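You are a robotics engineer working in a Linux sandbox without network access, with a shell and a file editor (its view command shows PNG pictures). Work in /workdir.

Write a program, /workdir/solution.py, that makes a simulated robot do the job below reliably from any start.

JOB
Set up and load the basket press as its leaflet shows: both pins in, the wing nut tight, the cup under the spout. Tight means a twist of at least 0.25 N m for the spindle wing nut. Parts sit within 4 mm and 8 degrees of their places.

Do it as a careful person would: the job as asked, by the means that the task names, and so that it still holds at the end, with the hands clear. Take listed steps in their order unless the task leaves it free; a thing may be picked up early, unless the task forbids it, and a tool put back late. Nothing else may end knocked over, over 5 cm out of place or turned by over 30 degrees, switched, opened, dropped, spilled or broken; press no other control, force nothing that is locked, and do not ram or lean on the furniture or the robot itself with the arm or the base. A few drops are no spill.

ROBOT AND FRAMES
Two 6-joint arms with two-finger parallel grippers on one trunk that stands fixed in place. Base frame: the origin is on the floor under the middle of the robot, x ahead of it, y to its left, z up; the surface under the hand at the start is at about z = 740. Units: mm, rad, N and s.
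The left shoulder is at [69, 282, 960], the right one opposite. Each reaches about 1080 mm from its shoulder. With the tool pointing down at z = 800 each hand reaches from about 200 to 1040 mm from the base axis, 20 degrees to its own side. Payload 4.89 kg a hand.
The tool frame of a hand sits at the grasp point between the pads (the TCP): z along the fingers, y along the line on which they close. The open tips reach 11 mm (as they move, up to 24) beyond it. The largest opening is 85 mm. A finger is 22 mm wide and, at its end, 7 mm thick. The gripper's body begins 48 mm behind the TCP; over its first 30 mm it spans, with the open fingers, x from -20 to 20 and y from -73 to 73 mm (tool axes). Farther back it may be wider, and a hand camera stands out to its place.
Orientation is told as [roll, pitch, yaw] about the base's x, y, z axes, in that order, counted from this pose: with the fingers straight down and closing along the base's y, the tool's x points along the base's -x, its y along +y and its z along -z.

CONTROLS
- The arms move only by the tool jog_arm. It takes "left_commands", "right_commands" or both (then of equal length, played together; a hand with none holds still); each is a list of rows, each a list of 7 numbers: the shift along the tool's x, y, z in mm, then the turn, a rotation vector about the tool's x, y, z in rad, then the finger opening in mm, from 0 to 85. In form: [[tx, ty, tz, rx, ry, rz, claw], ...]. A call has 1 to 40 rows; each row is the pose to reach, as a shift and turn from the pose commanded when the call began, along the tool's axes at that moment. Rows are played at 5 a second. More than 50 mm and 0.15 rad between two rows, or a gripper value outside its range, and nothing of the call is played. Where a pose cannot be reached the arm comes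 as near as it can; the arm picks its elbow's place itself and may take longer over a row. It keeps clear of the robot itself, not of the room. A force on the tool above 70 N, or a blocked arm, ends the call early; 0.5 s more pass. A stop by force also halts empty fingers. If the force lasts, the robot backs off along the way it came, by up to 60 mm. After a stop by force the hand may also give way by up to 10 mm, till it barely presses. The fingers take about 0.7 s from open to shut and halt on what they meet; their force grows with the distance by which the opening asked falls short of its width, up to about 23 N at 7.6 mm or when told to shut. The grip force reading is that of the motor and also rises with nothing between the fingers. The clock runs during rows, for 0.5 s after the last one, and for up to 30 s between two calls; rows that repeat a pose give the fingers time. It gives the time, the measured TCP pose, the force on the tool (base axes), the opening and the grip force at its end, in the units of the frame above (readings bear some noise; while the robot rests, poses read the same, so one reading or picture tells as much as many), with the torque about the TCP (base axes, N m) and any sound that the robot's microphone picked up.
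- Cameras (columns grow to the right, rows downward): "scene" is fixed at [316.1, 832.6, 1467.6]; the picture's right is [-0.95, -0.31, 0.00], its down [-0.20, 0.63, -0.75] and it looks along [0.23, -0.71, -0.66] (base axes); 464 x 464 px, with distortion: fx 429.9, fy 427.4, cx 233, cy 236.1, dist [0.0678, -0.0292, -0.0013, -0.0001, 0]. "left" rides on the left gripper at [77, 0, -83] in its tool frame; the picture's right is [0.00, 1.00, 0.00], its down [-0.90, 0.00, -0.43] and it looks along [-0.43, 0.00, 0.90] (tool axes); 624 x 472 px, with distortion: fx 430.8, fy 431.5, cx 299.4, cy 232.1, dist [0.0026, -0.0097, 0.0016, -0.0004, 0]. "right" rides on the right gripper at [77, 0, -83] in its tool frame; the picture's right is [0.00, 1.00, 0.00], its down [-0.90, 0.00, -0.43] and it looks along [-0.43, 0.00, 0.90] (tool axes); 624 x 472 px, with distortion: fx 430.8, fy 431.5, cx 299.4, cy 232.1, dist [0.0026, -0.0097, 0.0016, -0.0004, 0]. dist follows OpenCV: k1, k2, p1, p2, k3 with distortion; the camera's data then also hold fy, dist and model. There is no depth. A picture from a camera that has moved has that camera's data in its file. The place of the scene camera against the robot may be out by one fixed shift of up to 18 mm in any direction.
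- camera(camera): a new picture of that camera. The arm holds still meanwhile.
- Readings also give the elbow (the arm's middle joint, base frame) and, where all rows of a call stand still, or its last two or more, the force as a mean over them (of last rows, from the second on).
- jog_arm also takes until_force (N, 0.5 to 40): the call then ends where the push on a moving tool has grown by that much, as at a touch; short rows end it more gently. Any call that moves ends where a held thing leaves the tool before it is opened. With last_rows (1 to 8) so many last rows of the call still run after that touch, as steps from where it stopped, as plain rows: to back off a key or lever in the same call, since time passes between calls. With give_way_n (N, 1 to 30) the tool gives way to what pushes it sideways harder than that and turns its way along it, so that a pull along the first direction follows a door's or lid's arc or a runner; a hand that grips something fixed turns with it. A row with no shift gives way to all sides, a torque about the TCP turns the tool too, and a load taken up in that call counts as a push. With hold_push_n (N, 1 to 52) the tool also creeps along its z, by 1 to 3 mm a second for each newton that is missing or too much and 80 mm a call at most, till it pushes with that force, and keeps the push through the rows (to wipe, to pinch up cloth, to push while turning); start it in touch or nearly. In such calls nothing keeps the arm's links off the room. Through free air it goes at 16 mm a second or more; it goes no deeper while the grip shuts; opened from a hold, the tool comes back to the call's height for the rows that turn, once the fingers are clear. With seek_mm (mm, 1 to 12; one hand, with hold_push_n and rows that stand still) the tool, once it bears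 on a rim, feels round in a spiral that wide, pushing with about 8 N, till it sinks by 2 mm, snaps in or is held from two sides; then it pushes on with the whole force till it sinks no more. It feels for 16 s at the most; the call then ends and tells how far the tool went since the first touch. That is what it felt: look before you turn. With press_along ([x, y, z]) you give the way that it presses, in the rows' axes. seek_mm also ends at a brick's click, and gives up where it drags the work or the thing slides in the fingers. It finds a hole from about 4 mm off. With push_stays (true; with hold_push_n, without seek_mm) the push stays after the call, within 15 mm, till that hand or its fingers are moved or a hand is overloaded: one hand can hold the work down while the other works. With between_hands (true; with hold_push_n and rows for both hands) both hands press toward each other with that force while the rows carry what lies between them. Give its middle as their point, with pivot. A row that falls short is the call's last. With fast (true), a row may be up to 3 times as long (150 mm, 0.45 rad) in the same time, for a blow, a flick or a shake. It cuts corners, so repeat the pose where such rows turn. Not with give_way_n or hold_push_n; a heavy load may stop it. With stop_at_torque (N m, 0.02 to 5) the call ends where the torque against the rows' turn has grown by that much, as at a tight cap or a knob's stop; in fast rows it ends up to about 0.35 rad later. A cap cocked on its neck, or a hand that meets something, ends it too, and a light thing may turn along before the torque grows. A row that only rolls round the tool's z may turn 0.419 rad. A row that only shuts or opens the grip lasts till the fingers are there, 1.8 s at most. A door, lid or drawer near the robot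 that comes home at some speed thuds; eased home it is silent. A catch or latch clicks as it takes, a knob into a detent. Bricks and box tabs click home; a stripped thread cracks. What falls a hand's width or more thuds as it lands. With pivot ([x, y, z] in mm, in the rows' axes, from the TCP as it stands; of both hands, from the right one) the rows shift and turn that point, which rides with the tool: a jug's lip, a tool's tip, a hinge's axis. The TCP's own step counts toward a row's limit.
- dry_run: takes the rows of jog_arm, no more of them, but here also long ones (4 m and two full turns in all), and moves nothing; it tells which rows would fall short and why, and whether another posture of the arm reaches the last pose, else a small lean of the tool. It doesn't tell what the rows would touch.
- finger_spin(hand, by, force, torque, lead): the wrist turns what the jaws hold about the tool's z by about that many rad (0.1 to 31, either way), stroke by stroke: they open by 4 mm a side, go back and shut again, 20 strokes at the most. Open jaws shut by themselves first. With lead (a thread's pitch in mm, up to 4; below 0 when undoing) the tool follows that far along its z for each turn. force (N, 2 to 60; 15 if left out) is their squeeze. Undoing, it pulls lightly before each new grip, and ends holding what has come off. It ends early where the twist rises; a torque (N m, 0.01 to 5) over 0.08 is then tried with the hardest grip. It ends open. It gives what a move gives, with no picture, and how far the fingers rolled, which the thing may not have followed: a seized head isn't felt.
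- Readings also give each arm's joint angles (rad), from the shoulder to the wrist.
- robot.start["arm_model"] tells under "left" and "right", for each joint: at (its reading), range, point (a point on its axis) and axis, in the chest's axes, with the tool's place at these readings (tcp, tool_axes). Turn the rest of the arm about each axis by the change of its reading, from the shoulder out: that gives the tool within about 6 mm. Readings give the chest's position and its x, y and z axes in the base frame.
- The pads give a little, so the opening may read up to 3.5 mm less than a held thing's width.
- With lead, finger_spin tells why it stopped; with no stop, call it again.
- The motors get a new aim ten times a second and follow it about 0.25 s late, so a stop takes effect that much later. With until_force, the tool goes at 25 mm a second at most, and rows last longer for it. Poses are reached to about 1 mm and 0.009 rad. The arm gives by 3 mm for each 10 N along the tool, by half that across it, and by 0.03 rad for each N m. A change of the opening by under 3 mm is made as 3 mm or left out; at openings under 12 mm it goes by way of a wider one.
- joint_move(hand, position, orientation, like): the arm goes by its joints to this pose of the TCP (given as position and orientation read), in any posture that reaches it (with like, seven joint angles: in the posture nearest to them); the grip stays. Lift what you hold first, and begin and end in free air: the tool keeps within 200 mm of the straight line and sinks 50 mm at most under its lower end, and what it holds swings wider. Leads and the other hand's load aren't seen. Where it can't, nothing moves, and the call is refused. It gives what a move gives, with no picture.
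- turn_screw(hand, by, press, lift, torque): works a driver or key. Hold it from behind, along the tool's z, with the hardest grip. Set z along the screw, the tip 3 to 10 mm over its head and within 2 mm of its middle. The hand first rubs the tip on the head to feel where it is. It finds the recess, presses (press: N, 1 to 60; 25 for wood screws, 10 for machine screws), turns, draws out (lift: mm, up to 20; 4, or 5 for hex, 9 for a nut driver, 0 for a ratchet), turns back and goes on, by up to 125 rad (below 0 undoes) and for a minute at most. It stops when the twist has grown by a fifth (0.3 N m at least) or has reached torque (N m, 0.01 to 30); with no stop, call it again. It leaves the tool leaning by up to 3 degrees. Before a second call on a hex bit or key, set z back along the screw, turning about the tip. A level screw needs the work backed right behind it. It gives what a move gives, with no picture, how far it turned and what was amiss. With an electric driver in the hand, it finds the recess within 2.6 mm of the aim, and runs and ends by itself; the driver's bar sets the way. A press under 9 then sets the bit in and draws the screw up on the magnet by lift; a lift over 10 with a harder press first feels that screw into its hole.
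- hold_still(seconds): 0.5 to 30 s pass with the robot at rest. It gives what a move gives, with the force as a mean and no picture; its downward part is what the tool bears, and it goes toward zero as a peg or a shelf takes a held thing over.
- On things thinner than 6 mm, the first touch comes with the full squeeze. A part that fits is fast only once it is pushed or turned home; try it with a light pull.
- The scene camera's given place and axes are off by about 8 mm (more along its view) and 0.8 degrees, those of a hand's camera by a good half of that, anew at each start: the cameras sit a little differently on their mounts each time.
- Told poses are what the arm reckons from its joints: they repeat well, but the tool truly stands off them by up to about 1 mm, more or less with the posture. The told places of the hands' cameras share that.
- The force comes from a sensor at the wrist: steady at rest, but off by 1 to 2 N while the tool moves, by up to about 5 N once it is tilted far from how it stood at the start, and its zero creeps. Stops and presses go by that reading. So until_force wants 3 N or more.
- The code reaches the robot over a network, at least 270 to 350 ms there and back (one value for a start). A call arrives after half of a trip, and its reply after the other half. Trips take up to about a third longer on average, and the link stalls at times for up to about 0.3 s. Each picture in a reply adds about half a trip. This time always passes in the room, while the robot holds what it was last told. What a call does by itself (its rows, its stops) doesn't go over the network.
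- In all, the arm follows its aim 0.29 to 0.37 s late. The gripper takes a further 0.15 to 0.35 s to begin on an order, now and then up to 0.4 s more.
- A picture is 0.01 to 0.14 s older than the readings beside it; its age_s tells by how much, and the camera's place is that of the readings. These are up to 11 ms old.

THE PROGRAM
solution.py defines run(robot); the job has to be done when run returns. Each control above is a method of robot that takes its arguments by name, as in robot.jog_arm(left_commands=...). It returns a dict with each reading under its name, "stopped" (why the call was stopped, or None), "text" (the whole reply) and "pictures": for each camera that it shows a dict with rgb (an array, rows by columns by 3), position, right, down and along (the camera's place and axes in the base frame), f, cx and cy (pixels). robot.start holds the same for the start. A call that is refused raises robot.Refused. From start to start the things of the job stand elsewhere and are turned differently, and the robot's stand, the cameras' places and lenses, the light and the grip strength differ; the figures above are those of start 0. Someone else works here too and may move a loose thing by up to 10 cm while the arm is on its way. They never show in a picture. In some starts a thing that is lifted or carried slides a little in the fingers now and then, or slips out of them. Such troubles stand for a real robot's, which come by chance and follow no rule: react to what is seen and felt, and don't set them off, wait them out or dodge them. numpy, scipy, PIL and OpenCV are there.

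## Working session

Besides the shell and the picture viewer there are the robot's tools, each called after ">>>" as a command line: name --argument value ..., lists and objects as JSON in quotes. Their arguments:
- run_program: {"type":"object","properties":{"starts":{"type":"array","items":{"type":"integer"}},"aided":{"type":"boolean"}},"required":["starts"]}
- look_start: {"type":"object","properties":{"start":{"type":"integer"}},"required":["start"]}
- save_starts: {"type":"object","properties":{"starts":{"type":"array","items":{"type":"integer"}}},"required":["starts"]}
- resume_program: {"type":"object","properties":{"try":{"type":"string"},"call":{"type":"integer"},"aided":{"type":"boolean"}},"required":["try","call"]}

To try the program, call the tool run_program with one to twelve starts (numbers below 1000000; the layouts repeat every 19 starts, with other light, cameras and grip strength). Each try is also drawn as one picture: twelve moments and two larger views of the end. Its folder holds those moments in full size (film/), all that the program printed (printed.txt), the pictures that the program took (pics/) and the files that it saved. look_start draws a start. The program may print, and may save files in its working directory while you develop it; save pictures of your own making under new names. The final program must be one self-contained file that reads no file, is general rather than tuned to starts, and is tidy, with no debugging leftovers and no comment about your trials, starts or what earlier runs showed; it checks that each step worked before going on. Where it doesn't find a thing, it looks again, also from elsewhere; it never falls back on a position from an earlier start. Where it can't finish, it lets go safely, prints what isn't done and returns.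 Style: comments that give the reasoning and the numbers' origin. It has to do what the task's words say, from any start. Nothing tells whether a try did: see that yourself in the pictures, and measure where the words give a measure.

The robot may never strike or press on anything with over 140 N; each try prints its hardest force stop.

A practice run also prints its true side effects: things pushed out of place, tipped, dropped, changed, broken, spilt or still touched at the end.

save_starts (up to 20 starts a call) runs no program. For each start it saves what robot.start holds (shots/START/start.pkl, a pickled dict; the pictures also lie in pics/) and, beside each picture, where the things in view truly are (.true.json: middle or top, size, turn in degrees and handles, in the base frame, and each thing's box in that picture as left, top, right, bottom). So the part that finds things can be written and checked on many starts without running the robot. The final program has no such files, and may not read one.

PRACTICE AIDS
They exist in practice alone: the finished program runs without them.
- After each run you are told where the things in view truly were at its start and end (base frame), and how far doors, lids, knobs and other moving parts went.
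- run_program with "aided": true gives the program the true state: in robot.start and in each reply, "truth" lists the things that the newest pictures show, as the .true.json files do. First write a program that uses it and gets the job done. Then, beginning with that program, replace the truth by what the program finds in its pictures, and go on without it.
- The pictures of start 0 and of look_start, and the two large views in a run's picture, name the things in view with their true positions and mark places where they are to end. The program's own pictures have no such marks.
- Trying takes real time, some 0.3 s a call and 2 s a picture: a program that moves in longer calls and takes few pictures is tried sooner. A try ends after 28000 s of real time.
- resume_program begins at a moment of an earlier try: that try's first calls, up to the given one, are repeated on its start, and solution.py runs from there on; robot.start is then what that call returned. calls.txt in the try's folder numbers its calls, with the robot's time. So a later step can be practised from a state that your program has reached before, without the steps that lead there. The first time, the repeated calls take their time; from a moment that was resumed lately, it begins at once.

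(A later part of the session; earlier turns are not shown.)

```bash
cd /workdir; cat src/k_job.py
```

```text
# --------------------------------------------------------------------------------------
# The job: take each part, bring it to its place, and see that it sits there.
# --------------------------------------------------------------------------------------
class Wrench:
    """A hand that works the nut from straight above, holding its hub between the wings."""
    PITCH = 2.0
    CLEAR = 68.0  # this opening passes round the wings
    TWIST = 0.6  # N m: the 0.25 that is asked for, and twice the reading's chatter on top

    def __init__(self, arm, nut):
        self.arm, self.nut, self.hold = arm, nut, GRASPS[WING_NUT][0].tool
        self.level, self.roll = NUT_LEVEL, 0.0  # the nut's height, and the wrist's last joint
        # The highest level from which the hand can come; far out, the elbow gets straight below the usual hover.
        self.top = max(filter(self.has_room, NUT_LEVEL + np.arange(HOVER, 20, -10)), default=None)

    def tool_at(self, level, roll):
        arm = self.arm
        for turn in (0, np.pi):
            joints = arm.kinematics.solve(arm.world.press.pose @ flat(z=level, yaw=turn) @ self.hold)
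            if joints is not None:
                return arm.kinematics.tool(np.r_[joints[:5], -arm.outward * roll])
        raise Trouble("the wing nut is out of reach")

    def has_room(self, top):
        """Whether the hand can turn freely on the nut, and at a level above it."""
        try:
            return all(self.arm.room(self.tool_at(height, roll), self.CLEAR, [self.nut]) > 1
                       for height in (top, NUT_LEVEL) for roll in np.arange(-1.6, 2.9, 0.4))
        except Trouble:
            return False

    def rolled(self, end):
        """Rolls from the present one to end; a row that only rolls may take 0.419 rad."""
        return np.linspace(self.roll, end, int(abs(end - self.roll) / 0.4) + 2)[1:]

    def stroke(self):
        """Up to half a turn with the nut; tells whether the twist rose."""
        def level(roll):
            return max(self.level - (roll - self.roll) * self.PITCH / (2 * np.pi), NUT_LEVEL)

        arm = self.arm
        arm.grip(0)
        stopped = arm.send([self.tool_at(level(roll), roll) for roll in self.rolled(np.pi / 2)], stop_at_torque=0.12)
        reached = -arm.outward * arm.joints[5] if stopped else np.pi / 2
        self.level, self.roll = level(reached), reached
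        return bool(stopped)

    def pull_tight(self):
        """Turn on in small steps, each held still for a steady reading; tells whether it got tight.

        The hub slips in the pads till the wings bear on the fingers, some 0.45 rad on.
        """
        arm, twists = self.arm, [0.0]
        while self.roll < 2.85 and min(twists[-2:]) < self.TWIST:
            self.roll += 0.05 if twists[-1] > self.TWIST / 2 else 0.1
            arm.send([self.tool_at(self.level, self.roll)] * 4)
            twists.append(arm.torque[2])
        arm.grip(WIDE)
        arm.send([arm.aim] * 3)
        return min(twists[-2:]) - arm.torque[2] > 0.8 * self.TWIST

    def screw_down(self, seen):
        """Work the nut from where it is seen, in the press's frame; tells whether it got tight."""
        arm, press = self.arm, self.arm.world.press.pose
        self.level = max(seen[2, 3], NUT_LEVEL)
        self.roll = wrap(yaw_of(inv(self.tool_at(self.level, 0)) @ press @ seen @ self.hold), np.pi)
        arm.line(self.tool_at(min(self.level + 40, self.top), self.roll), opening=self.CLEAR)
        tight = False
        if not arm.line(self.tool_at(self.level, self.roll), step=5, until_force=6):
            for _ in range(int(2 * (self.level - NUT_LEVEL) / self.PITCH) + 5):
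                if self.stroke():
                    tight = self.pull_tight()
                    break
                arm.grip(self.CLEAR)
                arm.send([self.tool_at(self.level, roll) for roll in self.rolled(-np.pi / 2)])
                self.roll = -np.pi / 2
        arm.line(self.tool_at(self.top, self.roll), step=12)
        self.nut.pose = press @ flat(z=self.level)
        return tight


class Job(Bench):
    def __init__(self, robot):
        super().__init__(robot)
        self.places = leaflet()
        self.homes = {}  # where the easels stood that have been slid aside

    # ---- taking and laying down
    def choose(self, place):
        """The move that brings a thing to a place or nearer to it: (method, thing, details)."""
        loose = [thing for thing in self.world.things if thing.kind is place.kind and thing.place in (None, place)]
        if not loose:
            self.search(place.kind)
            return self.choose(place)
        plans = [Plans(self.arms, thing, place, self.free_spots(thing, thing.kind.rest))
                 for thing in [thing for thing in loose if thing.place] or loose]
        least, move = np.inf, None
        for way, method, bound in ((Plans.direct, self.bring, 5), (Plans.way_round, self.move_over, np.inf),
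                                   (Plans.hand_over, self.pass_over, np.inf), (Plans.drag, self.drag, np.inf),
                                   (Plans.make_way, self.make_way, np.inf)):
            for plan in plans:
                cost, details = way(plan)
                if cost < least:
                    least, move = cost, (method, plan.thing, details)
            if least < bound:
                return move
        raise Surprise(plans[0].thing.middle, f"no grasp was found for the {place.kind.name}")

    def approach(self, arm, thing, tool):
        """Hover behind a tool pose, and see where the thing truly lies."""
        hover, views = tool @ flat(z=-HOVER), []
        if thing.kind is BASKET_PIN or slant_of(hover @ arm.mount) > 0.7 or not thing.kind.upright(thing.pose):
            views = self.look_round(arm, thing.middle, 190, 1, (-0.15, 0.2), hover)
        self.park(arm.other)
        arm.travel(hover, WIDE)
        views.append(arm.look())
        before = thing.pose
        if thing.place:
            self.measure(thing.place, views)
        else:
            self.see_again(thing, views)
        if gap(before, thing.pose)[1] > 0.6:
            raise Trouble(f"the {thing.kind.name} lies otherwise than it seemed")

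    def close_on(self, arm, thing, grasp):
        """From behind a grasp, go in and close the fingers."""
        tool = thing.pose @ grasp.tool
        arm.line(tool @ flat(z=-50), step=12, opening=grasp.opening)
        if arm.line(tool, step=5, until_force=6) and gap(arm.tool, tool)[0] > 2.5:
            arm.line(tool @ flat(z=-HOVER))
            raise Surprise(thing.middle, f"the fingers met something on the way to the {thing.kind.name}")
        arm.grip(0)
        if not -5 < arm.opening - grasp.width < (8 if thing.kind is MASH_BAG else 4):  # a bag bulges
            arm.grip(grasp.opening)
            arm.line(tool @ flat(z=-HOVER))
            raise Surprise(thing.middle, f"the {thing.kind.name} is not between the pads")
        arm.held, arm.hold, arm.grasp = thing, inv(arm.tool) @ thing.pose, grasp

    def take(self, arm, thing, grasp):
        """Look at a thing once more, grasp it and lift it."""
        self.world.failed.append(grasp)
        self.approach(arm, thing, thing.pose @ grasp.tool)
        if taking_cost(arm, thing, grasp) == np.inf:
            raise Trouble(f"the {thing.kind.name} needs another grasp")
        self.close_on(arm, thing, grasp)
        self.world.failed.pop()
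        height = 90
        if thing.place:
            height = max(height, self.world.table + thing.place.above - thing.pose[2, 3])
            arm.line(shifted(arm.aim, self.world.press.pose[:3, :3] @ thing.place.entry + UP), step=3)
            thing.place.thing = thing.place = None
        arm.rise(3, 8, 16, *np.linspace(28, height, int(height / 17)))
        self.see_hold(arm)

    def see_hold(self, arm):
        """Take a picture and fit the held thing in it; returns the view.

        Its distance from the camera hardly shows and is kept as it was. If it is seen to have
        slid or swung between the pads, it has gone the way that its weight pulls it.
        """
        thing, view = arm.held, arm.look()
        pads = arm.tool @ flat(z=tip_reach(arm.opening) - 8)
        sight = unit(pads[:3, 3] - view.eye)

        def fitted(way, spread):
            x, _, z = way @ pads[:3, :3]
            return fit(thing.shape, thing.pose, [view], spread, axes=pads @ pose(turn=(0, np.arctan2(x, z), 0)))

        still = fitted(sight, (0.8, 0.8, 0.05, 0.015, 0.03, 0.02))
        slid = fitted(-UP, (0.6, 0.8, 6, 0.03, 0.25, 0.05))
        shown = abs((apply(slid[0], thing.shape.middle) - thing.middle) @ np.cross(sight, pads[:3, 1]))
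        gain = slid[1] - still[1] - 0.15 * (thing.kind is MASH_BAG)  # its lumps always let a freer fit do better
        changed = shown > 1.8 and gain > -0.03 or gap(slid[0], still[0])[1] > 0.05 and gain > 0.08
        T, support = slid if changed or still[1] < SEEN else still
        if support < SEEN:
            raise Trouble(f"the {thing.kind.name} does not lie in the fingers as it should")
        arm.hold, thing.pose = inv(arm.tool) @ T, T
        return view

    def best_target(self, arm, targets, place=None):
        """The target to which the held thing is best brought, as it lies in the fingers now."""
        grasp = copy.copy(arm.grasp)
        grasp.tool = inv(arm.hold)
        with self.world.lenient(2.0):
            target = cheapest((0.002 * rank, T, functools.partial(giving_cost, arm, arm.held, grasp, T, place))
                              for rank, T in enumerate(targets))[1]
        if target is None:
            raise Trouble(f"the {arm.held.kind.name} cannot be set down as it is held")
        return target

    def touch_down(self, arm, tool, force=4):
        """Lower the held thing till it stands; returns how much higher than planned that was."""
        arm.line(shifted(tool, -4 * UP), step=2, until_force=force)
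        return arm.tool[2, 3] - tool[2, 3]

    def let_go(self, arm, height=60):
        arm.held = None
        arm.grip(arm.grasp.release)
        arm.rise(4, 10, *np.linspace(20, height, int(height / 25) + 1))

    def lay_down(self, arm, target):
        """Set the held thing down on the table."""
        thing = arm.held
        self.park(arm.other)
        arm.travel(shifted(target, 80 * UP) @ inv(arm.hold))
        with contextlib.suppress(Trouble):  # if it cannot be seen, the touch tells the height
            self.see_hold(arm)
        if not arm.line(shifted(target, 12 * UP) @ inv(arm.hold), step=5, until_force=6):
            self.touch_down(arm, target @ inv(arm.hold))
        self.let_go(arm)
        thing.pose = target

    def put_aside(self, arm):
        """Stand the held thing on bare table, or else lay it down there as the hand has it."""
        thing = arm.held
        try:
            target = self.best_target(arm, self.free_spots(thing, thing.kind.rest))
        except Trouble:
            rest = TOOL_DOWN @ arm.hold
            lowest = min(apply(rest, thing.shape.corners)[:, 2].min(), -tip_reach(arm.opening) - 2)
            self.lay_down(arm, self.best_target(arm, self.free_spots(thing, shifted(rest, -lowest * UP))))
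            raise Lost(thing, f"the {thing.kind.name} could not be stood upright") from None
        self.lay_down(arm, target)

    # ---- moves that make a thing easier to take
    def move_over(self, thing, arm, grasp, spot):
        self.take(arm, thing, grasp)
        self.lay_down(arm, self.best_target(arm, [spot]))

    def pass_over(self, thing, giver, first, second, meeting):
        """Take a fallen thing, and pass it to the other hand, which stands it on the table."""
        taker = giver.other
        self.take(giver, thing, first)
        giver.travel(meeting @ inv(giver.hold))
        with contextlib.suppress(Trouble):  # the second camera gives another chance
            self.see_hold(giver)
        taker.travel(thing.pose @ second.tool @ flat(z=-HOVER), WIDE)
        T, support = fit(thing.shape, thing.pose, [giver.look(), taker.look()], (2, 2, 2, 0.05, 0.05, 0.05))
        if support < SEEN:
            raise Trouble(f"the {thing.kind.name} is not seen between the hands")
        giver.hold, thing.pose = inv(giver.tool) @ T, T
        self.close_on(taker, thing, second)
        giver.held = None
        giver.grip(first.opening)
        giver.line(giver.aim @ flat(z=-60), step=10)
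        self.put_aside(taker)

    def slide(self, arm, thing, tool, motion):
        """From above, put the shut fingertips on a thing and slide it through a level motion.

        Pressing with 6 N, their rubber holds better than the thing's underside does.
        """
        arm.travel(shifted(tool, 70 * UP), 0)
        if arm.line(shifted(tool, -5 * UP), step=4, until_force=4) and arm.tool[2, 3] < tool[2, 3] + 8:
            start, end = arm.aim, motion @ arm.aim
            rows = steps(start, end, max(0.7, gap(start, end)[0] / 30))
            arm.send([start] * 3 + rows + rows[-1:] * 3, hold_push_n=6, press_along=arm.downward())
            thing.pose = shifted(motion @ thing.pose, (arm.tool - end)[:3, 3] * (1, 1, 0))
        arm.rise(3, 8, 20, 45, 70)

    def drag(self, thing, arm, touch, motion):
        self.approach(arm, thing, thing.pose @ touch)
        self.slide(arm, thing, thing.pose @ touch, motion)
        if not thing.kind.upright(thing.pose):  # it may lie quite otherwise now
            self.world.things.remove(thing)
        self.review(thing.middle)

    def slide_easel(self, easel, goal):
        """Pinch an easel's top edge and slide it to a pose, then see where it stands."""
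        hold = easel_hold(self.arms, easel, goal)
        if hold is None:
            raise Trouble("the easel is out of reach")
        (arm, grasp), start = hold, easel.pose
        self.park(arm.other)
        arm.travel(start @ grasp.tool @ flat(z=-55), grasp.opening)
        if not arm.line(start @ grasp.tool, step=5, until_force=6):
            arm.grip(0)
            if arm.line(shifted(goal @ grasp.tool, 2 * UP), step=4, until_force=6):  # a loose one needs 1 N
                self.world.fixed.append(easel)
            arm.grip(grasp.opening)
            foot = arm.tool @ inv(EASEL_REST @ grasp.tool)
            easel.pose = flat(*foot[:2, 3], self.world.table, yaw_of(foot)) @ EASEL_REST
        arm.line(arm.aim @ flat(z=-HOVER), step=10)
        views = self.look_round(arm, apply(easel.pose, (151, 275, 0)), 280, 2)
        easel.pose = max((fit(EASEL, T, views, (5, 5, 0.01, 1e-5, 1e-5, 0.04)) for T in (easel.pose, start)),
                         key=lambda pair: pair[1])[0]

    def make_way(self, thing, easel, goal):
        print(f"An easel keeps the arms from the {thing.kind.name}; it is slid aside till the job is over.")
        self.homes.setdefault(easel, easel.pose)
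        self.slide_easel(easel, goal)

    # ---- setting in
    def set_in(self, arm, place, target):
        """Bring the held thing to its place and let go of it there; returns the tool's pose there."""
        world, thing = self.world, arm.held
        targets = sorted((world.press.pose @ variant for variant in place.variants), key=lambda T: gap(T, target)[1])
        variant = inv(world.press.pose) @ self.best_target(arm, targets, place)

        def tool_at(press, height, entry=1):
            T = release_pose(world, place, press @ shifted(variant, entry * place.entry), arm.hold, arm.grasp.width)
            return shifted(T, height * UP) @ inv(arm.hold)

        def line_up(height):
            views = [self.see_hold(arm)]
            press = self.see_press(views)
            if place.kind is BASKET_PIN:
                if gap(arm.hold, inv(arm.grasp.tool))[1] > 0.15:  # one camera no longer tells where its point is
                    raise Trouble("the pin has swung in the fingers")
                for half in self.places[:2]:
                    with contextlib.suppress(Lost):
                        self.measure(half, views)
            self.best_target(arm, [world.press.pose @ variant], place)
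            arm.line(tool_at(press, height), step=10)
            return press

        bottom = apply(tool_at(world.press.pose, 0) @ arm.hold, thing.shape.points)[:, 2].min() - world.table
        above, near = place.above - bottom, max(0.0, place.mouth + 6 - bottom)
        arm.travel(tool_at(world.press.pose, above))
        for _ in range(3):
            try:
                if not arm.line(tool_at(line_up(above), near), step=5, until_force=6):
                    press = line_up(near)
                    if self.seat(arm, place, tool_at(press, 0), tool_at(press, 0, 0)):
                        break
            except Trouble:
                if arm.held:
                    arm.line(shifted(arm.aim, (tool_at(world.press.pose, above) - arm.aim)[2, 3] * UP), step=15)
                raise
            deep = thing.pose[2, 3] < world.table + RIM - 3
            arm.line(shifted(arm.aim, (tool_at(world.press.pose, 0) - arm.aim)[:3, 3] * (1, 1, 0) + 2 * UP), step=3)
            arm.line(tool_at(world.press.pose, above), step=15)
            if place.drop:  # stopped at the rim it has met the wall, and farther down its twin
                variant = variant @ flat(x=1.0 if deep else -0.8)
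        else:
            raise Surprise(world.press.middle, f"the {place.name} does not go into its place")
        if place.thread:
            self.start_thread(arm)
        tool, thing.place, place.thing = arm.aim, place, thing
        self.let_go(arm, max(60, world.table + place.above + 22 - arm.tool[2, 3]))
        if not place.thread:
            thing.pose = world.press.pose @ variant
        return tool

    def seat(self, arm, place, beside, tool):
        """The last few mm; tells whether the held thing got to its place."""
        if place.drop:
            return not arm.line(tool, step=3, until_force=5)
        if place.entry.any():
            if arm.line(shifted(beside, 4 * UP), step=2, until_force=5):
                return False
            arm.line(shifted(tool, 4 * UP), step=2, until_force=5)
            tool = shifted(tool, (arm.aim - tool)[:3, 3] * (1, 1, 0))
        if place.kind is BASKET_PIN:
            return self.thread_pin(arm, tool)
        return self.touch_down(arm, tool, 7 if place.mouth == SPINDLE_TOP else 4) < 4.5

    def thread_pin(self, arm, tool):
        """Lower the held pin through both lugs into the post; tells whether it went in.

        The point goes into each lug's hole where that is seen, and draws the lug along to the next.
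        """
        post, path = (tool @ arm.hold)[:3, 3], []
        for half, depths in ((self.places[1], (-4, 6)), (self.places[0], (6, 13.5))):
            holes = apply(half.thing.pose, [(0, -POST_Y, 0), (0, POST_Y, 0)])
            aside = min((holes - post) * (1, 1, 0), key=np.linalg.norm)
            path += [shifted(tool, aside + (PIN_SHAFT - depth) * UP) for depth in depths]
        path = [arm.aim, *path, shifted(tool, (PIN_SHAFT - 13.5) * UP), shifted(tool, -8 * UP)]
        rows = [T for A, B in zip(path, path[1:]) for T in steps(A, B, 1.5)]
        # The post begins 15 mm down. A pin that is 5 mm into it finds the rest of its way alone;
        # one that meets nothing at all has missed the lugs.
        return bool(arm.send(rows, until_force=7)) and arm.tool[2, 3] - tool[2, 3] < PIN_SHAFT - 20

    def measure(self, place, views):
        """Fit the part in a place against the press; returns its pose in the press's frame."""
        world, thing = self.world, place.thing
        press = self.see_press(views)
        guesses = [thing.pose]
        if place.thread:  # the nut's wings may point anywhere
            guesses = [thing.pose @ flat(yaw=turn) for turn in np.arange(10) * np.pi / 10]
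        if place.drop:  # it has fallen anyhow, and shadows in the basket can pass for its outline
            guesses = [thing.pose @ flat(x, yaw=turn) for x in (-1.5, 1.5) for turn in (-0.05, 0, 0.05)]
        close, wide = (max((fit(thing.shape, T, views, spread, world.bulk([thing])) for T in guesses),
                           key=lambda pair: pair[1])
                       for spread in ((1.5, 1.5, 0.5, 0.005, 0.005, 0.04), (4, 4, 4, 0.08, 0.08, 0.15)))
        T, support = wide if wide[1] > close[1] + (0.2 if place.drop else 0.05) else close
        if support < SEEN or place.kind is BASKET_PIN and not shows_brass(T, views):
            raise Lost(thing, f"the {place.name} is not seen in its place")
        thing.pose = world.press.pose @ inv(press) @ T
        return inv(press) @ T

    def sits(self, place, views):
        """Whether a part sits well in its place; a doubt is settled by views from other sides."""
        # The job allows 4 mm and 0.14 rad. The halves have to be closer, for the lugs to meet.
        limits = (2.5, 0.03) if place.kind in HALVES else (4.0, 0.12) if place.drop else (3.0, 0.1)
        with contextlib.suppress(Lost):
            if np.less(place.error(self.measure(place, views)), limits).all():
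                return True
        views = views + self.look_at(place.thing.middle, 230, 2)
        return np.less(place.error(self.measure(place, views)), limits).all()

    # ---- the wing nut
    def start_thread(self, arm):
        """Turn the held nut onto the first thread under a light push, so that it stays."""
        axis = self.world.press.pose
        turns = [axis @ flat(yaw=-turn) @ inv(axis) @ arm.aim for turn in np.linspace(0, FIRST_TURN, 12)[1:]]
        arm.send(turns, hold_push_n=4, press_along=arm.downward())

    def tighten(self, place):
        """Run the nut down and pull it tight; returns views of it."""
        nut = place.thing
        wrenches = [Wrench(arm, nut) for arm in sorted(self.arms, key=lambda arm: gap(arm.tool, nut.pose)[0])]
        wrench = max((wrench for wrench in wrenches if wrench.top), key=lambda wrench: wrench.top, default=None)
        if wrench is None:
            raise Stuck("there is no room to turn the wing nut")
        tight = False
        for _ in range(4):
            views = self.visit(wrench.arm, wrench.tool_at(wrench.top, 0))
            if tight:
                return views
            seen = self.measure(place, views)
            if np.hypot(*seen[:2, 3]) > 3.5 or tilt_of(seen) > 0.12:
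                raise Trouble("the wing nut is not square on the spindle")
            tight = wrench.screw_down(seen)
        raise Stuck("the wing nut does not come tight")

    # ---- the bags and the boards, which have to be dropped
    def aim_beside_twin(self, place, again):
        """Aim a bag or board 1 mm clear of the spindle, and 3 mm clear of its twin as that lies."""
        outward, turn = 1.0, 0.0
        for twin in self.places:
            if twin.kind is place.kind and twin.thing and twin is not place:
                if again:  # the twin may be what was in the way
                    with contextlib.suppress(Lost):
                        self.measure(twin, self.look_at(twin.thing.middle, 230, 2))
                        self.settle(twin)
                off = inv(self.world.press.pose @ twin.pose) @ twin.thing.pose
                # Right in their places the two leave 2 mm between them, and 3.4 mm to the wall.
                outward, turn = np.clip(1 - off[0, 3], 1, 2), np.clip(yaw_of(off), -0.06, 0.06)
        place.variants = [place.pose @ flat(x=12, yaw=turn) @ flat(x=outward - 12)]

    def settle(self, place):
        """Slide and turn a dropped part to within about half of what the job allows."""
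        thing, goal = place.thing, self.world.press.pose @ place.pose
        for _ in range(3):
            miss, turn = (apply(goal, thing.shape.middle) - thing.middle)[:2], yaw_of(inv(thing.pose) @ goal)
            if np.linalg.norm(miss) < 2.2 and abs(turn) < 0.08:
                return
            # It turns about the spindle, the better the farther out it is pushed. Pushed inward at one end, a
            # board turns without jamming on the wall; a bag would tip. A shift is best made in the middle.
            options, top = [], thing.shape.corners[thing.shape.corners[:, 2] == thing.shape.high[2]]
            ends = [(0.0, 10 * abs(turn))]
            if thing.kind is HALF_MOON:
                ends.append((np.sign(turn), 0.4 * np.linalg.norm((goal - thing.pose)[:2, 3])))
            for reach, (bearing, cost) in itertools.product(np.linspace(30, top[:, 0].max() - 6, 3), ends):
                spot, end = (apply(T, reach * level(bearing) + thing.shape.high[2] * UP) for T in (thing.pose, goal))
                way = (end - spot) * (1, 1, 0)
                motion = shifted(about(spot, turn * UP), way + 1.5 * unit(way))  # arm and rubber give by 1.5 mm
                options += [(cost + 2 * (50 - reach) * abs(turn) + strain(arm, T) + 2 * slant_of(T), (arm, T, motion),
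                             functools.partial(touching_cost, arm, thing, T, [motion]))
                            for T in fingertips([spot]) for arm in self.arms]
            touch = cheapest(options)[1]
            if touch is None:
                return
            arm, tool, motion = touch
            self.park(arm.other)
            start = thing.pose
            self.slide(arm, thing, tool, motion)
            thing.pose = between(start, thing.pose, 0.5)  # it may have followed or not
            place.done = self.sits(place, self.look_round(arm, thing.middle, 230, 1, (-0.2, 0.2)))

    # ---- the whole
    def bring(self, thing, arm, grasp, target, place):
        self.take(arm, thing, grasp)
        if place.kind is HALF_MOON:  # held off its middle, a board lands 1 mm toward the fingers
            place.variants = [T @ flat(y=-np.sign(grasp.tool[1, 3])) for T in place.variants]
        self.world.failed.append(grasp)
        tool = self.set_in(arm, place, target)
        self.world.failed.pop()
        if not place.thread:
            views = self.visit(arm, tool @ flat(z=-HOVER - 20)) or self.look_at(thing.middle, 230, 1)
            place.done = self.sits(place, views)

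    def attempt(self, place, again):
        """One try at a step of the leaflet; tells whether the step is over."""
        stays = place.drop or place.thread  # such a part cannot be taken out again
        for thing in self.world.things:
            loose = thing.kind is place.kind and not (thing.place or place.thing)
            if loose and np.less(place.error(inv(self.world.press.pose) @ thing.pose), (20, 0.5)).all():
                thing.place, place.thing = place, thing  # it has fallen into its place
                place.done = self.sits(place, self.look_at(thing.middle, 230, 2)) and not place.thread
        if not (place.done or stays and place.thing):
            if place.drop:
                self.aim_beside_twin(place, again)
            method, thing, details = self.choose(place)
            method(thing, *details)
        if place.drop and place.thing:
            self.settle(place)
        if place.thread and place.thing:
            place.done = self.sits(place, self.tighten(place))
        return place.done or stays and place.thing

    def fill(self, place):
        """Do a step of the leaflet, and try it anew as long as something goes amiss."""
        doubts = []  # points round which the table may have changed
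        self.world.failed.clear()
        for tries in range(20):
            try:
                for arm in self.arms:
                    if arm.held:
                        self.put_aside(arm)
                while doubts:
                    self.review(doubts.pop())
                if self.attempt(place, tries > 0):
                    return
            except Trouble as trouble:
                print(f"{place.name}: {trouble}")
                if isinstance(trouble, Surprise):
                    doubts.append(trouble.point)
                if isinstance(trouble, Lost):
                    self.world.things.remove(trouble.thing)
                    if trouble.thing.place:
                        trouble.thing.place.thing, trouble.thing.place.done = None, False
        raise Stuck(f"the {place.name} did not get into its place")

    def withdraw(self):
        """Set down what is still held, put the easels back, and take both hands away."""
        for arm in self.arms:
            with contextlib.suppress(Trouble):
                if arm.held:
                    self.put_aside(arm)
        for easel, home in 3 * list(self.homes.items()):
            with contextlib.suppress(Trouble):
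                if gap(easel.pose, home)[0] > 12 and not any(arm.held for arm in self.arms):
                    self.slide_easel(easel, home)
        for arm in self.arms:
            with contextlib.suppress(Trouble):
                self.park(arm)


def run(robot):
    job = Job(robot)
    try:
        job.survey()
        for place in job.places:
            job.fill(place)
    except (Stuck, Trouble, robot.Refused) as reason:
        print(f"Stopped: {reason}")
    job.withdraw()
    undone = [place.name for place in job.places if not place.done]
    print("Not done: " + ", ".join(undone) if undone else "The press is set up and loaded.")
```

```bash
cd /workdir; cat src/a_geom.py src/b_shape.py src/c_kit.py
```

```text
import contextlib
import copy
import functools
import heapq
import itertools

import cv2
import numpy as np
from scipy import ndimage
from scipy.spatial.distance import cdist
from scipy.spatial.transform import Rotation

# --------------------------------------------------------------------------------------
# Poses: 4 x 4 matrices, mm and rad.
# --------------------------------------------------------------------------------------
X, Y, UP = np.eye(3)
TOOL_DOWN = np.diag([-1.0, 1.0, -1.0, 1.0])  # the tool's axes at roll = pitch = yaw = 0


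def pose(position=(0, 0, 0), turn=(0, 0, 0)):
    """A pose from a position and a rotation vector."""
    T = np.eye(4)
    T[:3, :3] = cv2.Rodrigues(np.array(turn, float))[0]
    T[:3, 3] = position
    return T


def flat(x=0.0, y=0.0, z=0.0, yaw=0.0):
    """An upright pose."""
    return pose((x, y, z), (0, 0, yaw))


def about(point, turn):
    """The pose that turns about a point."""
    return pose(point, turn) @ pose(-np.array(point))


def inv(T):
    out = np.eye(4)
    out[:3, :3] = T[:3, :3].T
    out[:3, 3] = -T[:3, :3].T @ T[:3, 3]
    return out


def apply(T, points):
    return np.asarray(points, float) @ T[:3, :3].T + T[:3, 3]


def shifted(T, by):
    """The pose moved along the base's axes."""
    out = T.copy()
    out[:3, 3] += by
    return out


def turn_of(T):
    return Rotation.from_matrix(T[:3, :3]).as_rotvec()


def twist_of(T):
    return np.r_[T[:3, 3], turn_of(T)]


def yaw_of(T):
    return np.arctan2(T[1, 0] - T[0, 1], T[0, 0] + T[1, 1])


def tilt_of(T):
    return np.arccos(np.clip(T[2, 2], -1, 1))


def wrap(angle, period=2 * np.pi):
    return (angle + period / 2) % period - period / 2


def unit(v):
    v = np.asarray(v, float)
    return v / np.maximum(np.linalg.norm(v, axis=-1, keepdims=True), 1e-9)


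def level(heading):
    return np.array([np.cos(heading), np.sin(heading), 0])


def gap(A, B):
    """Distance and angle between two poses."""
    D = inv(A) @ B
    return np.linalg.norm(D[:3, 3]), np.linalg.norm(turn_of(D))


def between(A, B, share):
    """The pose part of the way from A to B: straight line, steady turn."""
    D = inv(A) @ B
    return A @ pose(D[:3, 3] * share, turn_of(D) * share)


def steps(A, B, step):
    """Poses from A on to B, at most step mm and 0.12 rad apart."""
    distance, angle = gap(A, B)
    count = int(max(distance / step, angle / 0.12)) + 1
    return [between(A, B, (k + 1) / count) for k in range(count)]


# --------------------------------------------------------------------------------------
# Shapes: every thing is a few upright solids, which give both its edges and its bulk.
# --------------------------------------------------------------------------------------
def arc(radius, start, end, centre=(0, 0), count=12):
    angles = np.linspace(start, end, count)
    return np.c_[np.cos(angles), np.sin(angles)] * radius + centre


def disc(radius, x=0.0, y=0.0):
    count = int(np.clip(1.5 * radius, 20, 72))
    return arc(radius, 0, 2 * np.pi, (x, y), count + 1)[:-1]


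def box(x0, x1, y0, y1):
    return np.array([(x0, y0), (x1, y0), (x1, y1), (x0, y1)], float)


def turned(outline, angle):
    c, s = np.cos(angle), np.sin(angle)
    return outline @ np.array([[c, s], [-s, c]])


def inset(outline, by):
    """The outline with every side moved inward."""
    along = unit(np.roll(outline, -1, 0) - outline)
    before = np.roll(along, 1, 0)
    corner = (along + before) / (1 + (along * before).sum(1))[:, None]
    return outline + by * corner[:, ::-1] * (-1, 1)


def batches(items, size):
    """A long list in pieces, so that the arrays that are made from it stay small."""
    return [items[k:k + size] for k in range(0, len(items), size)]


class Solid:
    """An outline (counter-clockwise) drawn upward through levels, perhaps with a hole.

    A level is a height, or a height and how far the outline is drawn in there.
    edges names the edges that show in a picture: t(op), b(ottom), s(ides).
    """

    def __init__(self, outline, *levels, hole=None, edges="tbs"):
        self.outline, self.hole, self.edges = outline, hole, edges
        self.levels = [z if isinstance(z, tuple) else (z, 0.0) for z in levels]
        self.corners = np.array([(*xy, z) for z, by in self.levels for xy in inset(outline, by)])

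    def edge_rows(self, step):
        """Per edge point: place, direction, and the normals of the two faces that meet there."""
        rows = []

        def add(starts, ends, face_a, face_b):
            for a, b, first, second in zip(starts, ends, face_a, face_b):
                count = max(1, int(np.linalg.norm(b - a) / step + 0.37))
                for share in (np.arange(count) + 0.5) / count:
                    rows.append((*(a + share * (b - a)), *unit(b - a), *first, *second))

        for loop in (self.outline, self.hole):
            if loop is None:
                continue
            outer = loop is self.outline
            rings = [np.c_[inset(loop, by) if outer else loop[::-1], np.full(len(loop), z)]
                     for z, by in self.levels]
            cap = np.tile(UP, (len(loop), 1))
            faces = [unit(np.cross(np.roll(low, -1, 0) - low, high - low))
                     for low, high in zip(rings, rings[1:])]
            for k, (ring, below, above) in enumerate(zip(rings, [-cap] + faces, faces + [cap])):
                place = "b" if k == 0 else "t" if k == len(faces) else "s"
                if place in self.edges and (outer or place == "t"):
                    add(ring, np.roll(ring, -1, 0), below, above)
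            if outer and "s" in self.edges:
                for low, high, face in zip(rings, rings[1:], faces):
                    add(low, high, face, np.roll(face, 1, 0))
        return rows


class Shape:
    """step: between edge points. cell, pad: the grain of the distance maps, and their reach."""

    def __init__(self, *solids, step=2.0, cell=0.5, pad=30.0, by_hue=False):
        self.solids, self.cell, self.by_hue = solids, cell, by_hue
        rows = np.array([row for solid in solids for row in solid.edge_rows(step)]).reshape(-1, 12)
        self.points, self.along, self.face_a, self.face_b = np.split(rows, 4, axis=1)
        self.corners = np.vstack([solid.corners for solid in solids])
        self.sharp = (self.face_a * self.face_b).sum(1) < 0.6  # faces over 53 degrees apart

        # The bulk: one slab between each two levels, as a map of distances to its outline.
        slabs = [(inset(s.outline, max(a[1], b[1])), s.hole, a[0], b[0])
                 for s in solids for a, b in zip(s.levels, s.levels[1:])]
        self.bottoms, self.tops = np.array([slab[2:] for slab in slabs], float).T
        self.low, self.high = self.corners.min(0), self.corners.max(0)
        self.middle = (self.low + self.high) / 2
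        self.radius = np.linalg.norm(self.high - self.low) / 2
        self.origin = self.low[:2] - pad
        size = np.ceil((self.high[:2] + pad - self.origin) / cell).astype(int)
        self.maps = np.empty((*size, len(slabs)), np.float16)
        for k, (outline, hole, _, _) in enumerate(slabs):
            mask = np.zeros(size[::-1], np.uint8)
            for loop, value in ((outline, 1), (hole, 0)):
                if loop is not None:
                    cells = np.round((loop - self.origin) / cell * 16).astype(np.int32)
                    cv2.fillPoly(mask, [cells], value, shift=4)
            outside, inside = (cv2.distanceTransform(m, cv2.DIST_L2, cv2.DIST_MASK_PRECISE)
                               for m in (1 - mask, mask))
            self.maps[..., k] = (outside - np.maximum(inside - 1, 0)).T * cell
        # For sight lines: a bit per slab, by place and by height. The slabs are shrunk a
        # little so that an edge does not hide itself.
        bits = np.uint16(1 << np.arange(len(slabs)))
        heights = np.arange(self.low[2], self.high[2] + cell, cell)[:, None]
        self.place_bits = (self.maps < -0.5 * cell) @ bits
        self.height_bits = ((heights >= self.bottoms) & (heights <= self.tops)) @ bits
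        self.height_bits[[0, -1]] = 0

    def grounded(self, T):
        """The pose moved up or down till the shape stands on z = 0."""
        return shifted(T, -apply(T, self.corners)[:, 2].min() * UP)

    def distance(self, points):
        """Distance of points (in the shape's frame) from the bulk; below 0 inside."""
        cells = np.round((points[:, :2] - self.origin) / self.cell).astype(int)
        held = np.clip(cells, 0, np.array(self.maps.shape[:2]) - 1)
        side = self.maps[held[:, 0], held[:, 1]] + np.hypot(*(cells - held).T)[:, None] * self.cell
        height = np.maximum(self.bottoms - points[:, 2:], points[:, 2:] - self.tops)
        outside = np.hypot(np.maximum(side, 0), np.maximum(height, 0))
        return (outside + np.minimum(np.maximum(side, height), 0)).min(1)

    def hides(self, points, eye):
        """Which points the bulk hides from the eye (all in the shape's frame)."""
        length = np.linalg.norm(eye - points, axis=1)
        way = unit(eye - points) + 1e-9
        near, far = (self.low - points) / way, (self.high - points) / way
        enter = np.maximum(np.minimum(near, far).max(1), 2 * self.cell)
        leave = np.minimum(np.maximum(near, far).min(1), length)
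        hidden = enter < leave
        for some in batches(np.flatnonzero(hidden), 500):
            first, last = enter[some, None], leave[some, None]
            along = np.minimum(first + np.arange(0, (last - first).max(), 2 * self.cell), last)
            samples = points[some, None] + way[some, None] * along[..., None]
            x, y, z = np.moveaxis((samples - (*self.origin, self.low[2])) / self.cell + 0.5, -1, 0).astype(int)
            hidden[some] = (self.place_bits[x, y] & self.height_bits.take(z, mode="clip")).any(1)
        return hidden

    def seen_from(self, eye):
        """Indices of the edge points that show: creases, and the outlines of round faces."""
        way = eye - self.points
        a, b = (way * self.face_a).sum(1) > 0, (way * self.face_b).sum(1) > 0
        index = np.flatnonzero(np.where(self.sharp, a | b, a != b))
        return index[~self.hides(self.points[index], eye)]


# --------------------------------------------------------------------------------------
# The kit, in mm. The sizes were measured by fitting these shapes to close pictures.
# The press's frame lies on the table under the spindle, with x away from the spout.
# --------------------------------------------------------------------------------------
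TABLE = 740.0  # the table's height in the base frame, as the task gives it
BASE_TOP, FLOOR, POST_TOP, SPINDLE_TOP = 6.0, 65.5, 111.5, 196.0
POST_Y, CUP_X, CUP_LEVEL = 77.0, -116.6, 8.0
HALF_HEIGHT, BAG_HEIGHT, BOARD_HEIGHT, BLOCK_HEIGHT, PLATE_HEIGHT = 72.0, 52.0, 14.0, 26.0, 22.0
BLACK_LUG_TOP, SILVER_LUG_TOP = 53.5, 61.0
PIN_SHAFT, PIN_HEAD = 32.0, 17.5
RIM = FLOOR + HALF_HEIGHT

PRESS = Shape(
    Solid(box(-146.4, 92.3, -104, 104), 0, BASE_TOP, edges="t"),
    *(Solid(disc(5.4, x, y), BASE_TOP, 11, edges="t") for x in (-135.9, 80.2) for y in (-93, 93)),
    Solid(disc(27.7, -116.9), BASE_TOP, 7.4, hole=disc(24.2, -116.9), edges="t"),
    Solid(np.vstack([arc(72, -2.93, 2.93, count=68), arc(68.9, 2.93, -2.93, count=68)]),
          FLOOR, 74.6, edges="t"),
    Solid(disc(72), FLOOR - 3, FLOOR, edges=""),
    Solid(box(-101.6, -68, -14.6, 14.6), FLOOR - 3, 72, edges="t"),
    *(Solid(disc(7.5, 0, y), BASE_TOP, POST_TOP, hole=disc(3.35, 0, y), edges="ts")
      for y in (-POST_Y, POST_Y)),
    Solid(disc(6.9), FLOOR, SPINDLE_TOP - 4, (SPINDLE_TOP + 0.3, 1.8), edges="ts"),
    step=3.0)


def basket_half(lug_top):
    """Ten staves, two hoops, two lugs; x runs from the basket's axis to the middle stave gap."""
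    staves = [Solid(turned(box(53.6, 58.9, -6.55, 6.55), (k - 4.5) * np.pi / 10), 0, 71.6, edges="ts")
              for k in range(10)]
    hoop = np.vstack([arc(60.3, -1.53, 1.53, count=40), arc(58.6, 1.53, -1.53, count=40)])
    lugs = [Solid(disc(8.1, 0, y), lug_top - 6.7, lug_top, hole=disc(3.45, 0, y), edges="tb")
            for y in (-POST_Y, POST_Y)]
    return Shape(*staves, Solid(hoop, 10.4, 24.4, edges="tb"), Solid(hoop, 47.3, 61.3, edges="tb"), *lugs)


def mirrored(half_outline):
    """A whole outline from its half with y >= 0."""
    upper = np.array(half_outline, float)
    return np.vstack([upper[:-1], upper[:0:-1] * (1, -1)])


# The cloth shines grey toward its outline, so that only the hue shows where a bag ends.
BAG = Shape(Solid(
    mirrored([(50, 0), (49.2, 8.3), (47, 16.8), (43.4, 24.8), (38, 32.2), (31.3, 39), (23.2, 44.1), (15.4, 46.6),
              (8.7, 46.8), (4.3, 43.4), (2.1, 37.1), (1.2, 28), (0.7, 19), (1.4, 12.8), (4.4, 7.7), (7.4, 3.7),
              (8.4, 0)]),
    (0, 8), (3, 4), (9, 0.9), 22, (41, 0.6), (46.5, 2.6), (50, 5.3), (BAG_HEIGHT, 8)), step=3.0, by_hue=True)
BOARD = Shape(Solid(np.vstack([arc(50.2, -1.553, 1.553, count=40), arc(8.6, 1.466, -1.466, count=10)]),
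                    0, BOARD_HEIGHT))
BLOCK = Shape(Solid(box(-36.2, 36.2, -10.4, 10.4), 0.3, BLOCK_HEIGHT - 0.3))
PLATE = Shape(Solid(disc(33.9), 0, 8.2, hole=disc(7.9), edges="tb"),
              Solid(disc(16), 8.2, PLATE_HEIGHT, hole=disc(7.9)))
NUT = Shape(Solid(disc(14.2), 0, 22, hole=disc(7.4)),
            Solid(box(13.3, 29.6, -3.8, 3.8), 4.7, 22.8), Solid(box(-29.6, -13.3, -3.8, 3.8), 4.7, 22.8))
CUP = Shape(Solid(disc(24), (0, 2.8), (14, 1.9), (28, 0.9), 41.5, hole=disc(22.5)))
PIN = Shape(Solid(disc(6.9), 0.3, PIN_HEAD - 0.8, (PIN_HEAD - 0.2, 0.45)),
            Solid(disc(2.9), (-PIN_SHAFT, 1.5), 5 - PIN_SHAFT, 0, edges="bs"), step=1.5, cell=0.25)
PIN_BLOCK = Shape(Solid(box(-45, 0, -18, 18), 0, 22, hole=disc(3.8, -25), edges="t"),
                  Solid(box(0, 45, -18, 18), 0, 22, hole=disc(3.8, 25), edges="t"))
# A leaflet's easel, drawn lying on its side: a panel that leans back by 30 degrees, a foot
# plate, and the room between them, where its struts stand.
EASEL = Shape(Solid(np.array([(0, 0), (3, 0), (152, 264), (150, 265)], float), -210, 210),
              Solid(box(0, 193, 0, 2), -210, 210),
              Solid(np.array([(3, 0), (193, 0), (156, 225), (130, 225)], float), -195, 195, edges=""),
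              step=8, cell=1.0, pad=120.0)
```

```bash
cd /workdir; cat src/d_vision.py; 
```

```text
# --------------------------------------------------------------------------------------
# Seeing: a shape's pose is fitted to the edges in pictures.
# --------------------------------------------------------------------------------------
EDGE_FLOOR = 4.0  # grey levels per pixel: a weaker slope is grain or a soft shadow
HUE_WEIGHTS = (50, 0, 150)  # turn a tint into about as many grey levels


def tint(colour):
    """Brightness, redness and blueness as logarithms, so that light and cast only add to them."""
    red, green, blue = np.moveaxis(np.log(np.maximum(colour, 0) + 8.0), -1, 0)
    return np.stack([(red + green + blue) / 3, red - green, blue - green], -1)


class Lens:
    """What a hand's told poses are off by, and how its camera sees the table.

    offset: how the camera truly sits on its mount. zeros: what each joint's reading is off by.
    """

    def __init__(self):
        self.offset, self.zeros, self.wood = np.eye(4), np.zeros(6), np.zeros(3)

    def correction(self, screws):
        """From told to true poses, in a posture whose joints move the hand by these screws."""
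        twist = screws @ self.zeros
        return pose(twist[:3], twist[3:])


class View:
    """A picture, its camera, and the robot's own parts that stand in it."""
    SHADES = 64  # per grey level: many views are kept, and so they fit into 16 bits

    def __init__(self, picture, lens, screws, blockers=()):
        self.lens, self.screws, self.blockers = lens, screws, list(blockers)
        self.news = 1.0  # or per pixel, how far it differs from an older view
        self.shades = np.int16(cv2.GaussianBlur(np.float32(picture["rgb"]) * self.SHADES, (0, 0), 0.7))
        self.size = np.array(self.shades.shape[1::-1])
        self.focal = np.array([picture["f"], picture.get("fy", picture["f"])], float)
        self.centre = np.array([picture["cx"], picture["cy"]], float)
        self.bend = np.array(picture.get("dist", np.zeros(5)), float)
        u, _, vt = np.linalg.svd(np.array([picture[axis] for axis in ("right", "down", "along")], float).T)
        self.told = np.eye(4)
        self.told[:3, :3], self.told[:3, 3] = u @ vt, picture["position"]

    @property
    def image(self):
        return np.float32(self.shades) / self.SHADES

    @property
    def pose(self):
        return self.lens.correction(self.screws) @ self.told @ self.lens.offset

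    @property
    def eye(self):
        return self.pose[:3, 3]

    def coarser(self, times):
        """This view with pixels that are so many times as wide."""
        view = copy.copy(self)
        view.shades = cv2.resize(self.shades, None, fx=1 / times, fy=1 / times, interpolation=cv2.INTER_AREA)
        view.size = np.array(view.shades.shape[1::-1])
        view.focal, view.centre = self.focal / times, (self.centre + 0.5) / times - 0.5
        return view

    def project(self, points):
        local = apply(inv(self.pose), points)
        depth = np.maximum(local[..., 2], 1e-3)
        x, y = local[..., 0] / depth, local[..., 1] / depth
        r2 = np.minimum(x * x + y * y, 1.5)  # the lens model folds back far outside the picture
        k1, k2, p1, p2, k3 = self.bend
        radial = 1 + r2 * (k1 + r2 * (k2 + r2 * k3))
        inside = r2 < 1.5
        bent = np.stack([x * radial + inside * (2 * p1 * x * y + p2 * (r2 + 2 * x * x)),
                         y * radial + inside * (p1 * (r2 + 2 * y * y) + 2 * p2 * x * y)], -1)
        return bent * self.focal + self.centre

    def on_plane(self, pixels, z):
        """Where the sight lines of pixels come down to the height z."""
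        xy = (pixels - self.centre) / self.focal
        r2 = (xy ** 2).sum(-1, keepdims=True)  # a hand's lens bends so little that it is undone to first order
        way = np.insert(xy / (1 + r2 * (self.bend[0] + r2 * self.bend[1])), 2, 1, axis=-1) @ self.pose[:3, :3].T
        return self.eye + way * ((z - self.eye[2]) / np.minimum(way[..., 2], -0.05))[..., None]

    def frames(self, pixels, border=3):
        return ((pixels > border) & (pixels < self.size - 1 - border)).all(-1)

    def shows(self, points, others=()):
        """Which points lie in the picture and behind none of the (shape, pose) pairs."""
        shown = self.frames(self.project(points))
        for shape, T in self.blockers + list(others):
            if shown.any():
                back = inv(T)
                shown[shown] = ~shape.hides(apply(back, points[shown]), apply(back, self.eye))
        return shown

    def open_pixels(self, others=()):
        """A mask of the picture without its border, the fingers and the given (shape, pose) pairs."""
        mask = np.pad(np.ones(self.size[::-1] - 2, np.uint8), 1)
        for shape, T in self.blockers + list(others):
            for solid in shape.solids:
                corners = apply(T, solid.corners[::len(solid.corners) // 150 + 1])
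                rods = np.linspace(corners[:, None], corners[None], 5).reshape(-1, 3)
                ahead = rods[apply(inv(self.pose), rods)[:, 2] > 10]
                if len(ahead):
                    pixels = np.clip(self.project(ahead), -2e4, 2e4).astype(np.int32)
                    cv2.fillConvexPoly(mask, cv2.convexHull(pixels), 0)
        return cv2.erode(mask, np.ones((7, 7), np.uint8))

    def tints(self, points):
        """The tints at rows of points, against the table's."""
        return tint(self.sample(self.project(points))) - self.lens.wood

    def sample(self, pixels):
        shades = cv2.remap(self.shades, np.float32(pixels), None, cv2.INTER_CUBIC, borderMode=cv2.BORDER_REPLICATE)
        return np.float32(shades) / self.SHADES


class Edges:
    """A shape's edge points in one view, with the picture's slope across each of them."""
    STEP = 0.5  # pixels

    def __init__(self, view, shape, T, reach, others=()):
        index = shape.seen_from(apply(inv(T), view.eye))
        index = index[::len(index) // 900 + 1]
        points = apply(T, shape.points[index])
        pixels = view.project(points)
        along = view.project(points + shape.along[index] @ T[:3, :3].T) - pixels
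        camera = view.pose
        local = apply(inv(camera), points)
        scale = view.focal[0] / np.maximum(local[:, 2], 1)
        # An edge that points at the camera says nothing.
        keep = view.shows(points, others) & (np.linalg.norm(along, axis=1) > 0.2 * scale)
        self.points, self.count = points[keep], int(keep.sum())
        pixels, along, local = pixels[keep], unit(along[keep]), local[keep]
        across = along[:, ::-1] * (1, -1)
        # How many pixels the edge moves across itself for 1 mm along each base axis.
        lean = -(across * local[:, :2]).sum(1) / local[:, 2]
        self.pull = np.c_[across, lean] @ camera[:3, :3].T * scale[keep, None]
        self.offsets = np.arange(-reach, reach + self.STEP / 2, self.STEP)
        self.slope = np.zeros((self.count, len(self.offsets)))
        if self.count:
            spots = np.arange(-reach - self.STEP, reach + 1.5 * self.STEP, self.STEP)
            line = pixels[:, None] + across[:, None] * spots[:, None]
            colours = sum(view.sample(line + k * along[:, None]) for k in (-1, 0, 1)) / 3
            if shape.by_hue:
                colours = tint(colours) * HUE_WEIGHTS
            self.slope = np.linalg.norm(colours[:, 2:] - colours[:, :-2], axis=2)
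        self.peaks = np.zeros(self.slope.shape, bool)
        middle = self.slope[:, 1:-1]
        self.peaks[:, 1:-1] = (middle >= self.slope[:, :-2]) & (middle > self.slope[:, 2:]) & (middle > EDGE_FLOOR)
        self.strength = self.peaks * self.slope ** 2 / (self.slope ** 2 + (2.5 * EDGE_FLOOR) ** 2)

    def jacobian(self, frame):
        """Pixels across each edge per shift and turn of the shape along the axes of a frame."""
        return np.hstack([self.pull @ frame[:3, :3],
                          np.cross(self.points - frame[:3, 3], self.pull) @ frame[:3, :3]])

    def nearest(self, width):
        """Offset (pixels) and strength of the likeliest edge at each point."""
        best = (self.strength * np.exp(-0.5 * (self.offsets / width) ** 2)).argmax(1)
        k, rows = np.clip(best, 1, len(self.offsets) - 2), np.arange(self.count)
        a, b, c = (self.slope[rows, k + i] for i in (-1, 0, 1))
        fine = np.clip(0.5 * (a - c) / np.minimum(a - 2 * b + c, -1e-6), -1, 1)
        return self.offsets[k] + fine * self.STEP, self.strength[rows, best]


def nudged(T, frame, twist):
    """The pose shifted and turned along the axes of a frame."""
    return frame @ pose(twist[:3], twist[3:]) @ inv(frame) @ T


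def robust_solve(jacobian, offsets, weights, width, spread, drift=0.0):
    """Least squares that ignores offsets far over width; spread and drift are the prior."""
    step = np.zeros(jacobian.shape[1])
    for _ in range(6):
        # Neighbouring points share their errors, so each counts a quarter.
        w = 0.25 * weights / (1 + ((offsets - jacobian @ step) / width) ** 2) ** 2
        step = np.linalg.solve(jacobian.T @ (jacobian * w[:, None]) + np.diag(spread ** -2.0),
                               jacobian.T @ (w * offsets) - drift / spread ** 2)
    return step


def coarse_search(edges, frame, spread):
    """The twist within about two spreads that lays most of the shape on edges."""
    jacobian = np.vstack([e.jacobian(frame) for e in edges])
    strength = np.vstack([e.strength for e in edges])
    thin = len(jacobian) // 400 + 1
    jacobian, strength = jacobian[::thin], strength[::thin]
    rng, rows = np.random.default_rng(0), np.arange(len(jacobian))
    tries = np.zeros((1, 6))
    for scatter, blur in ((1.0, 2.5), (0.4, 2.0), (0.2, 1.3), (0.08, 0.9)):
        soft = ndimage.gaussian_filter1d(strength, blur / Edges.STEP, axis=1, mode="constant")
        soft = np.minimum(soft * 2.5 * blur / Edges.STEP, 1)
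        soft[:, [0, -1]] = 0
        tries = np.vstack([tries, tries[rng.integers(len(tries), size=2000)]
                           + rng.normal(size=(2000, 6)) * spread * scatter])
        cells = np.rint((tries @ jacobian.T - edges[0].offsets[0]) / Edges.STEP).astype(int)
        scores = soft[rows, np.clip(cells, 0, soft.shape[1] - 1)].mean(1)
        tries = tries[np.argsort(0.002 * ((tries / spread) ** 2).sum(1) - scores)[:25]]
    return tries[0]


def fit(shape, guess, views, spread, others=(), axes=None):
    """The shape's pose near a guess, and the share of its edges that the pictures bear out.

    spread: how far off the guess may be (3 x mm, 3 x rad) along the axes of the pose
    `axes`, or else along the base's axes through the shape's middle.
    """
    spread = np.array(spread, float)
    frame = pose(apply(guess, shape.middle)) if axes is None else axes
    if shape.by_hue:  # hue is grainy and cloth is lumpy: a pixel need not be finer than 0.9 mm
        views = [view.coarser(max(1.0, 0.9 * view.focal[0] / np.linalg.norm(view.eye - frame[:3, 3]))) for view in views]
    edges = [Edges(view, shape, guess, 1, others) for view in views]
    views = [view for view, e in zip(views, edges) if e.count >= 12]
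    if not views:
        return guess, 0.0
    swing = np.concatenate([np.linalg.norm(e.jacobian(frame) * spread, axis=1) for e in edges if e.count])
    reach = float(np.clip(np.ceil(2.5 * np.percentile(swing, 80)), 4, 45))
    twist = coarse_search([Edges(view, shape, guess, reach, others) for view in views], frame, spread)
    for reach in (4, 3, 2.5, 2.5):
        edges = [Edges(view, shape, nudged(guess, frame, twist), reach, others) for view in views]
        offsets, weights = np.hstack([e.nearest(reach / 2) for e in edges])
        twist = twist + robust_solve(np.vstack([e.jacobian(frame) for e in edges]), offsets, weights,
                                     reach / 2.5, spread, twist)
    support = (weights * np.exp(-0.5 * offsets ** 2)).sum() / max(len(offsets), 12)
    return nudged(guess, frame, twist), float(support)


def calibrate(press, views, doubts):
    """Fit the press's pose and each hand's errors together; returns the pose and its support.

    Each view is first matched on its own, as far as doubt mm away. That finds the right edges
    even while the camera is still far off.
    """
    lenses = list(dict.fromkeys(view.lens for view in views))
    # The press stands level on the table. A camera is off by some 5 mm and half a degree, and
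    # a joint by the 1.5 mrad that make a millimetre at the tool.
    spread = np.array([50, 50, 0.3, 1e-5, 1e-5, 1] + ([5, 5, 8] + [0.01] * 3 + [0.0015] * 6) * len(lenses))
    for doubt in doubts:
        frame, blocks, found = pose(apply(press, PRESS.middle)), [], []
        for view in views:
            seen = fit(PRESS, press, [view], [doubt] * 3 + [doubt / 600] * 3)[0] if doubt else press
            edges, slip = Edges(view, PRESS, seen, 2.5), inv(frame) @ seen @ inv(press) @ frame
            block = np.zeros((edges.count, len(spread)))
            block[:, :6] = edges.jacobian(frame)
            column = 6 + 12 * lenses.index(view.lens)
            block[:, column:column + 12] = -np.c_[edges.jacobian(view.pose), edges.jacobian(np.eye(4)) @ view.screws]
            offsets, weights = edges.nearest(1.25)
            blocks.append(block)
            found.append((offsets + block[:, :6] @ twist_of(slip), weights * np.exp(-0.5 * offsets ** 2)))
        offsets, weights = np.hstack(found)
        drift = np.concatenate([(0, 0, press[2, 3] - TABLE, 0, 0, 0)]
                               + [np.r_[twist_of(lens.offset), lens.zeros] for lens in lenses])
        step = robust_solve(np.vstack(blocks), offsets, weights, 1.5 + 1.5 * doubt, spread, drift)
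        press = nudged(press, frame, step[:6])
        for lens, change in zip(lenses, step[6:].reshape(-1, 12)):
            lens.offset, lens.zeros = lens.offset @ pose(change[:3], change[3:6]), lens.zeros + change[6:]
    return press, float(weights.sum() / max(len(weights), 12))
```

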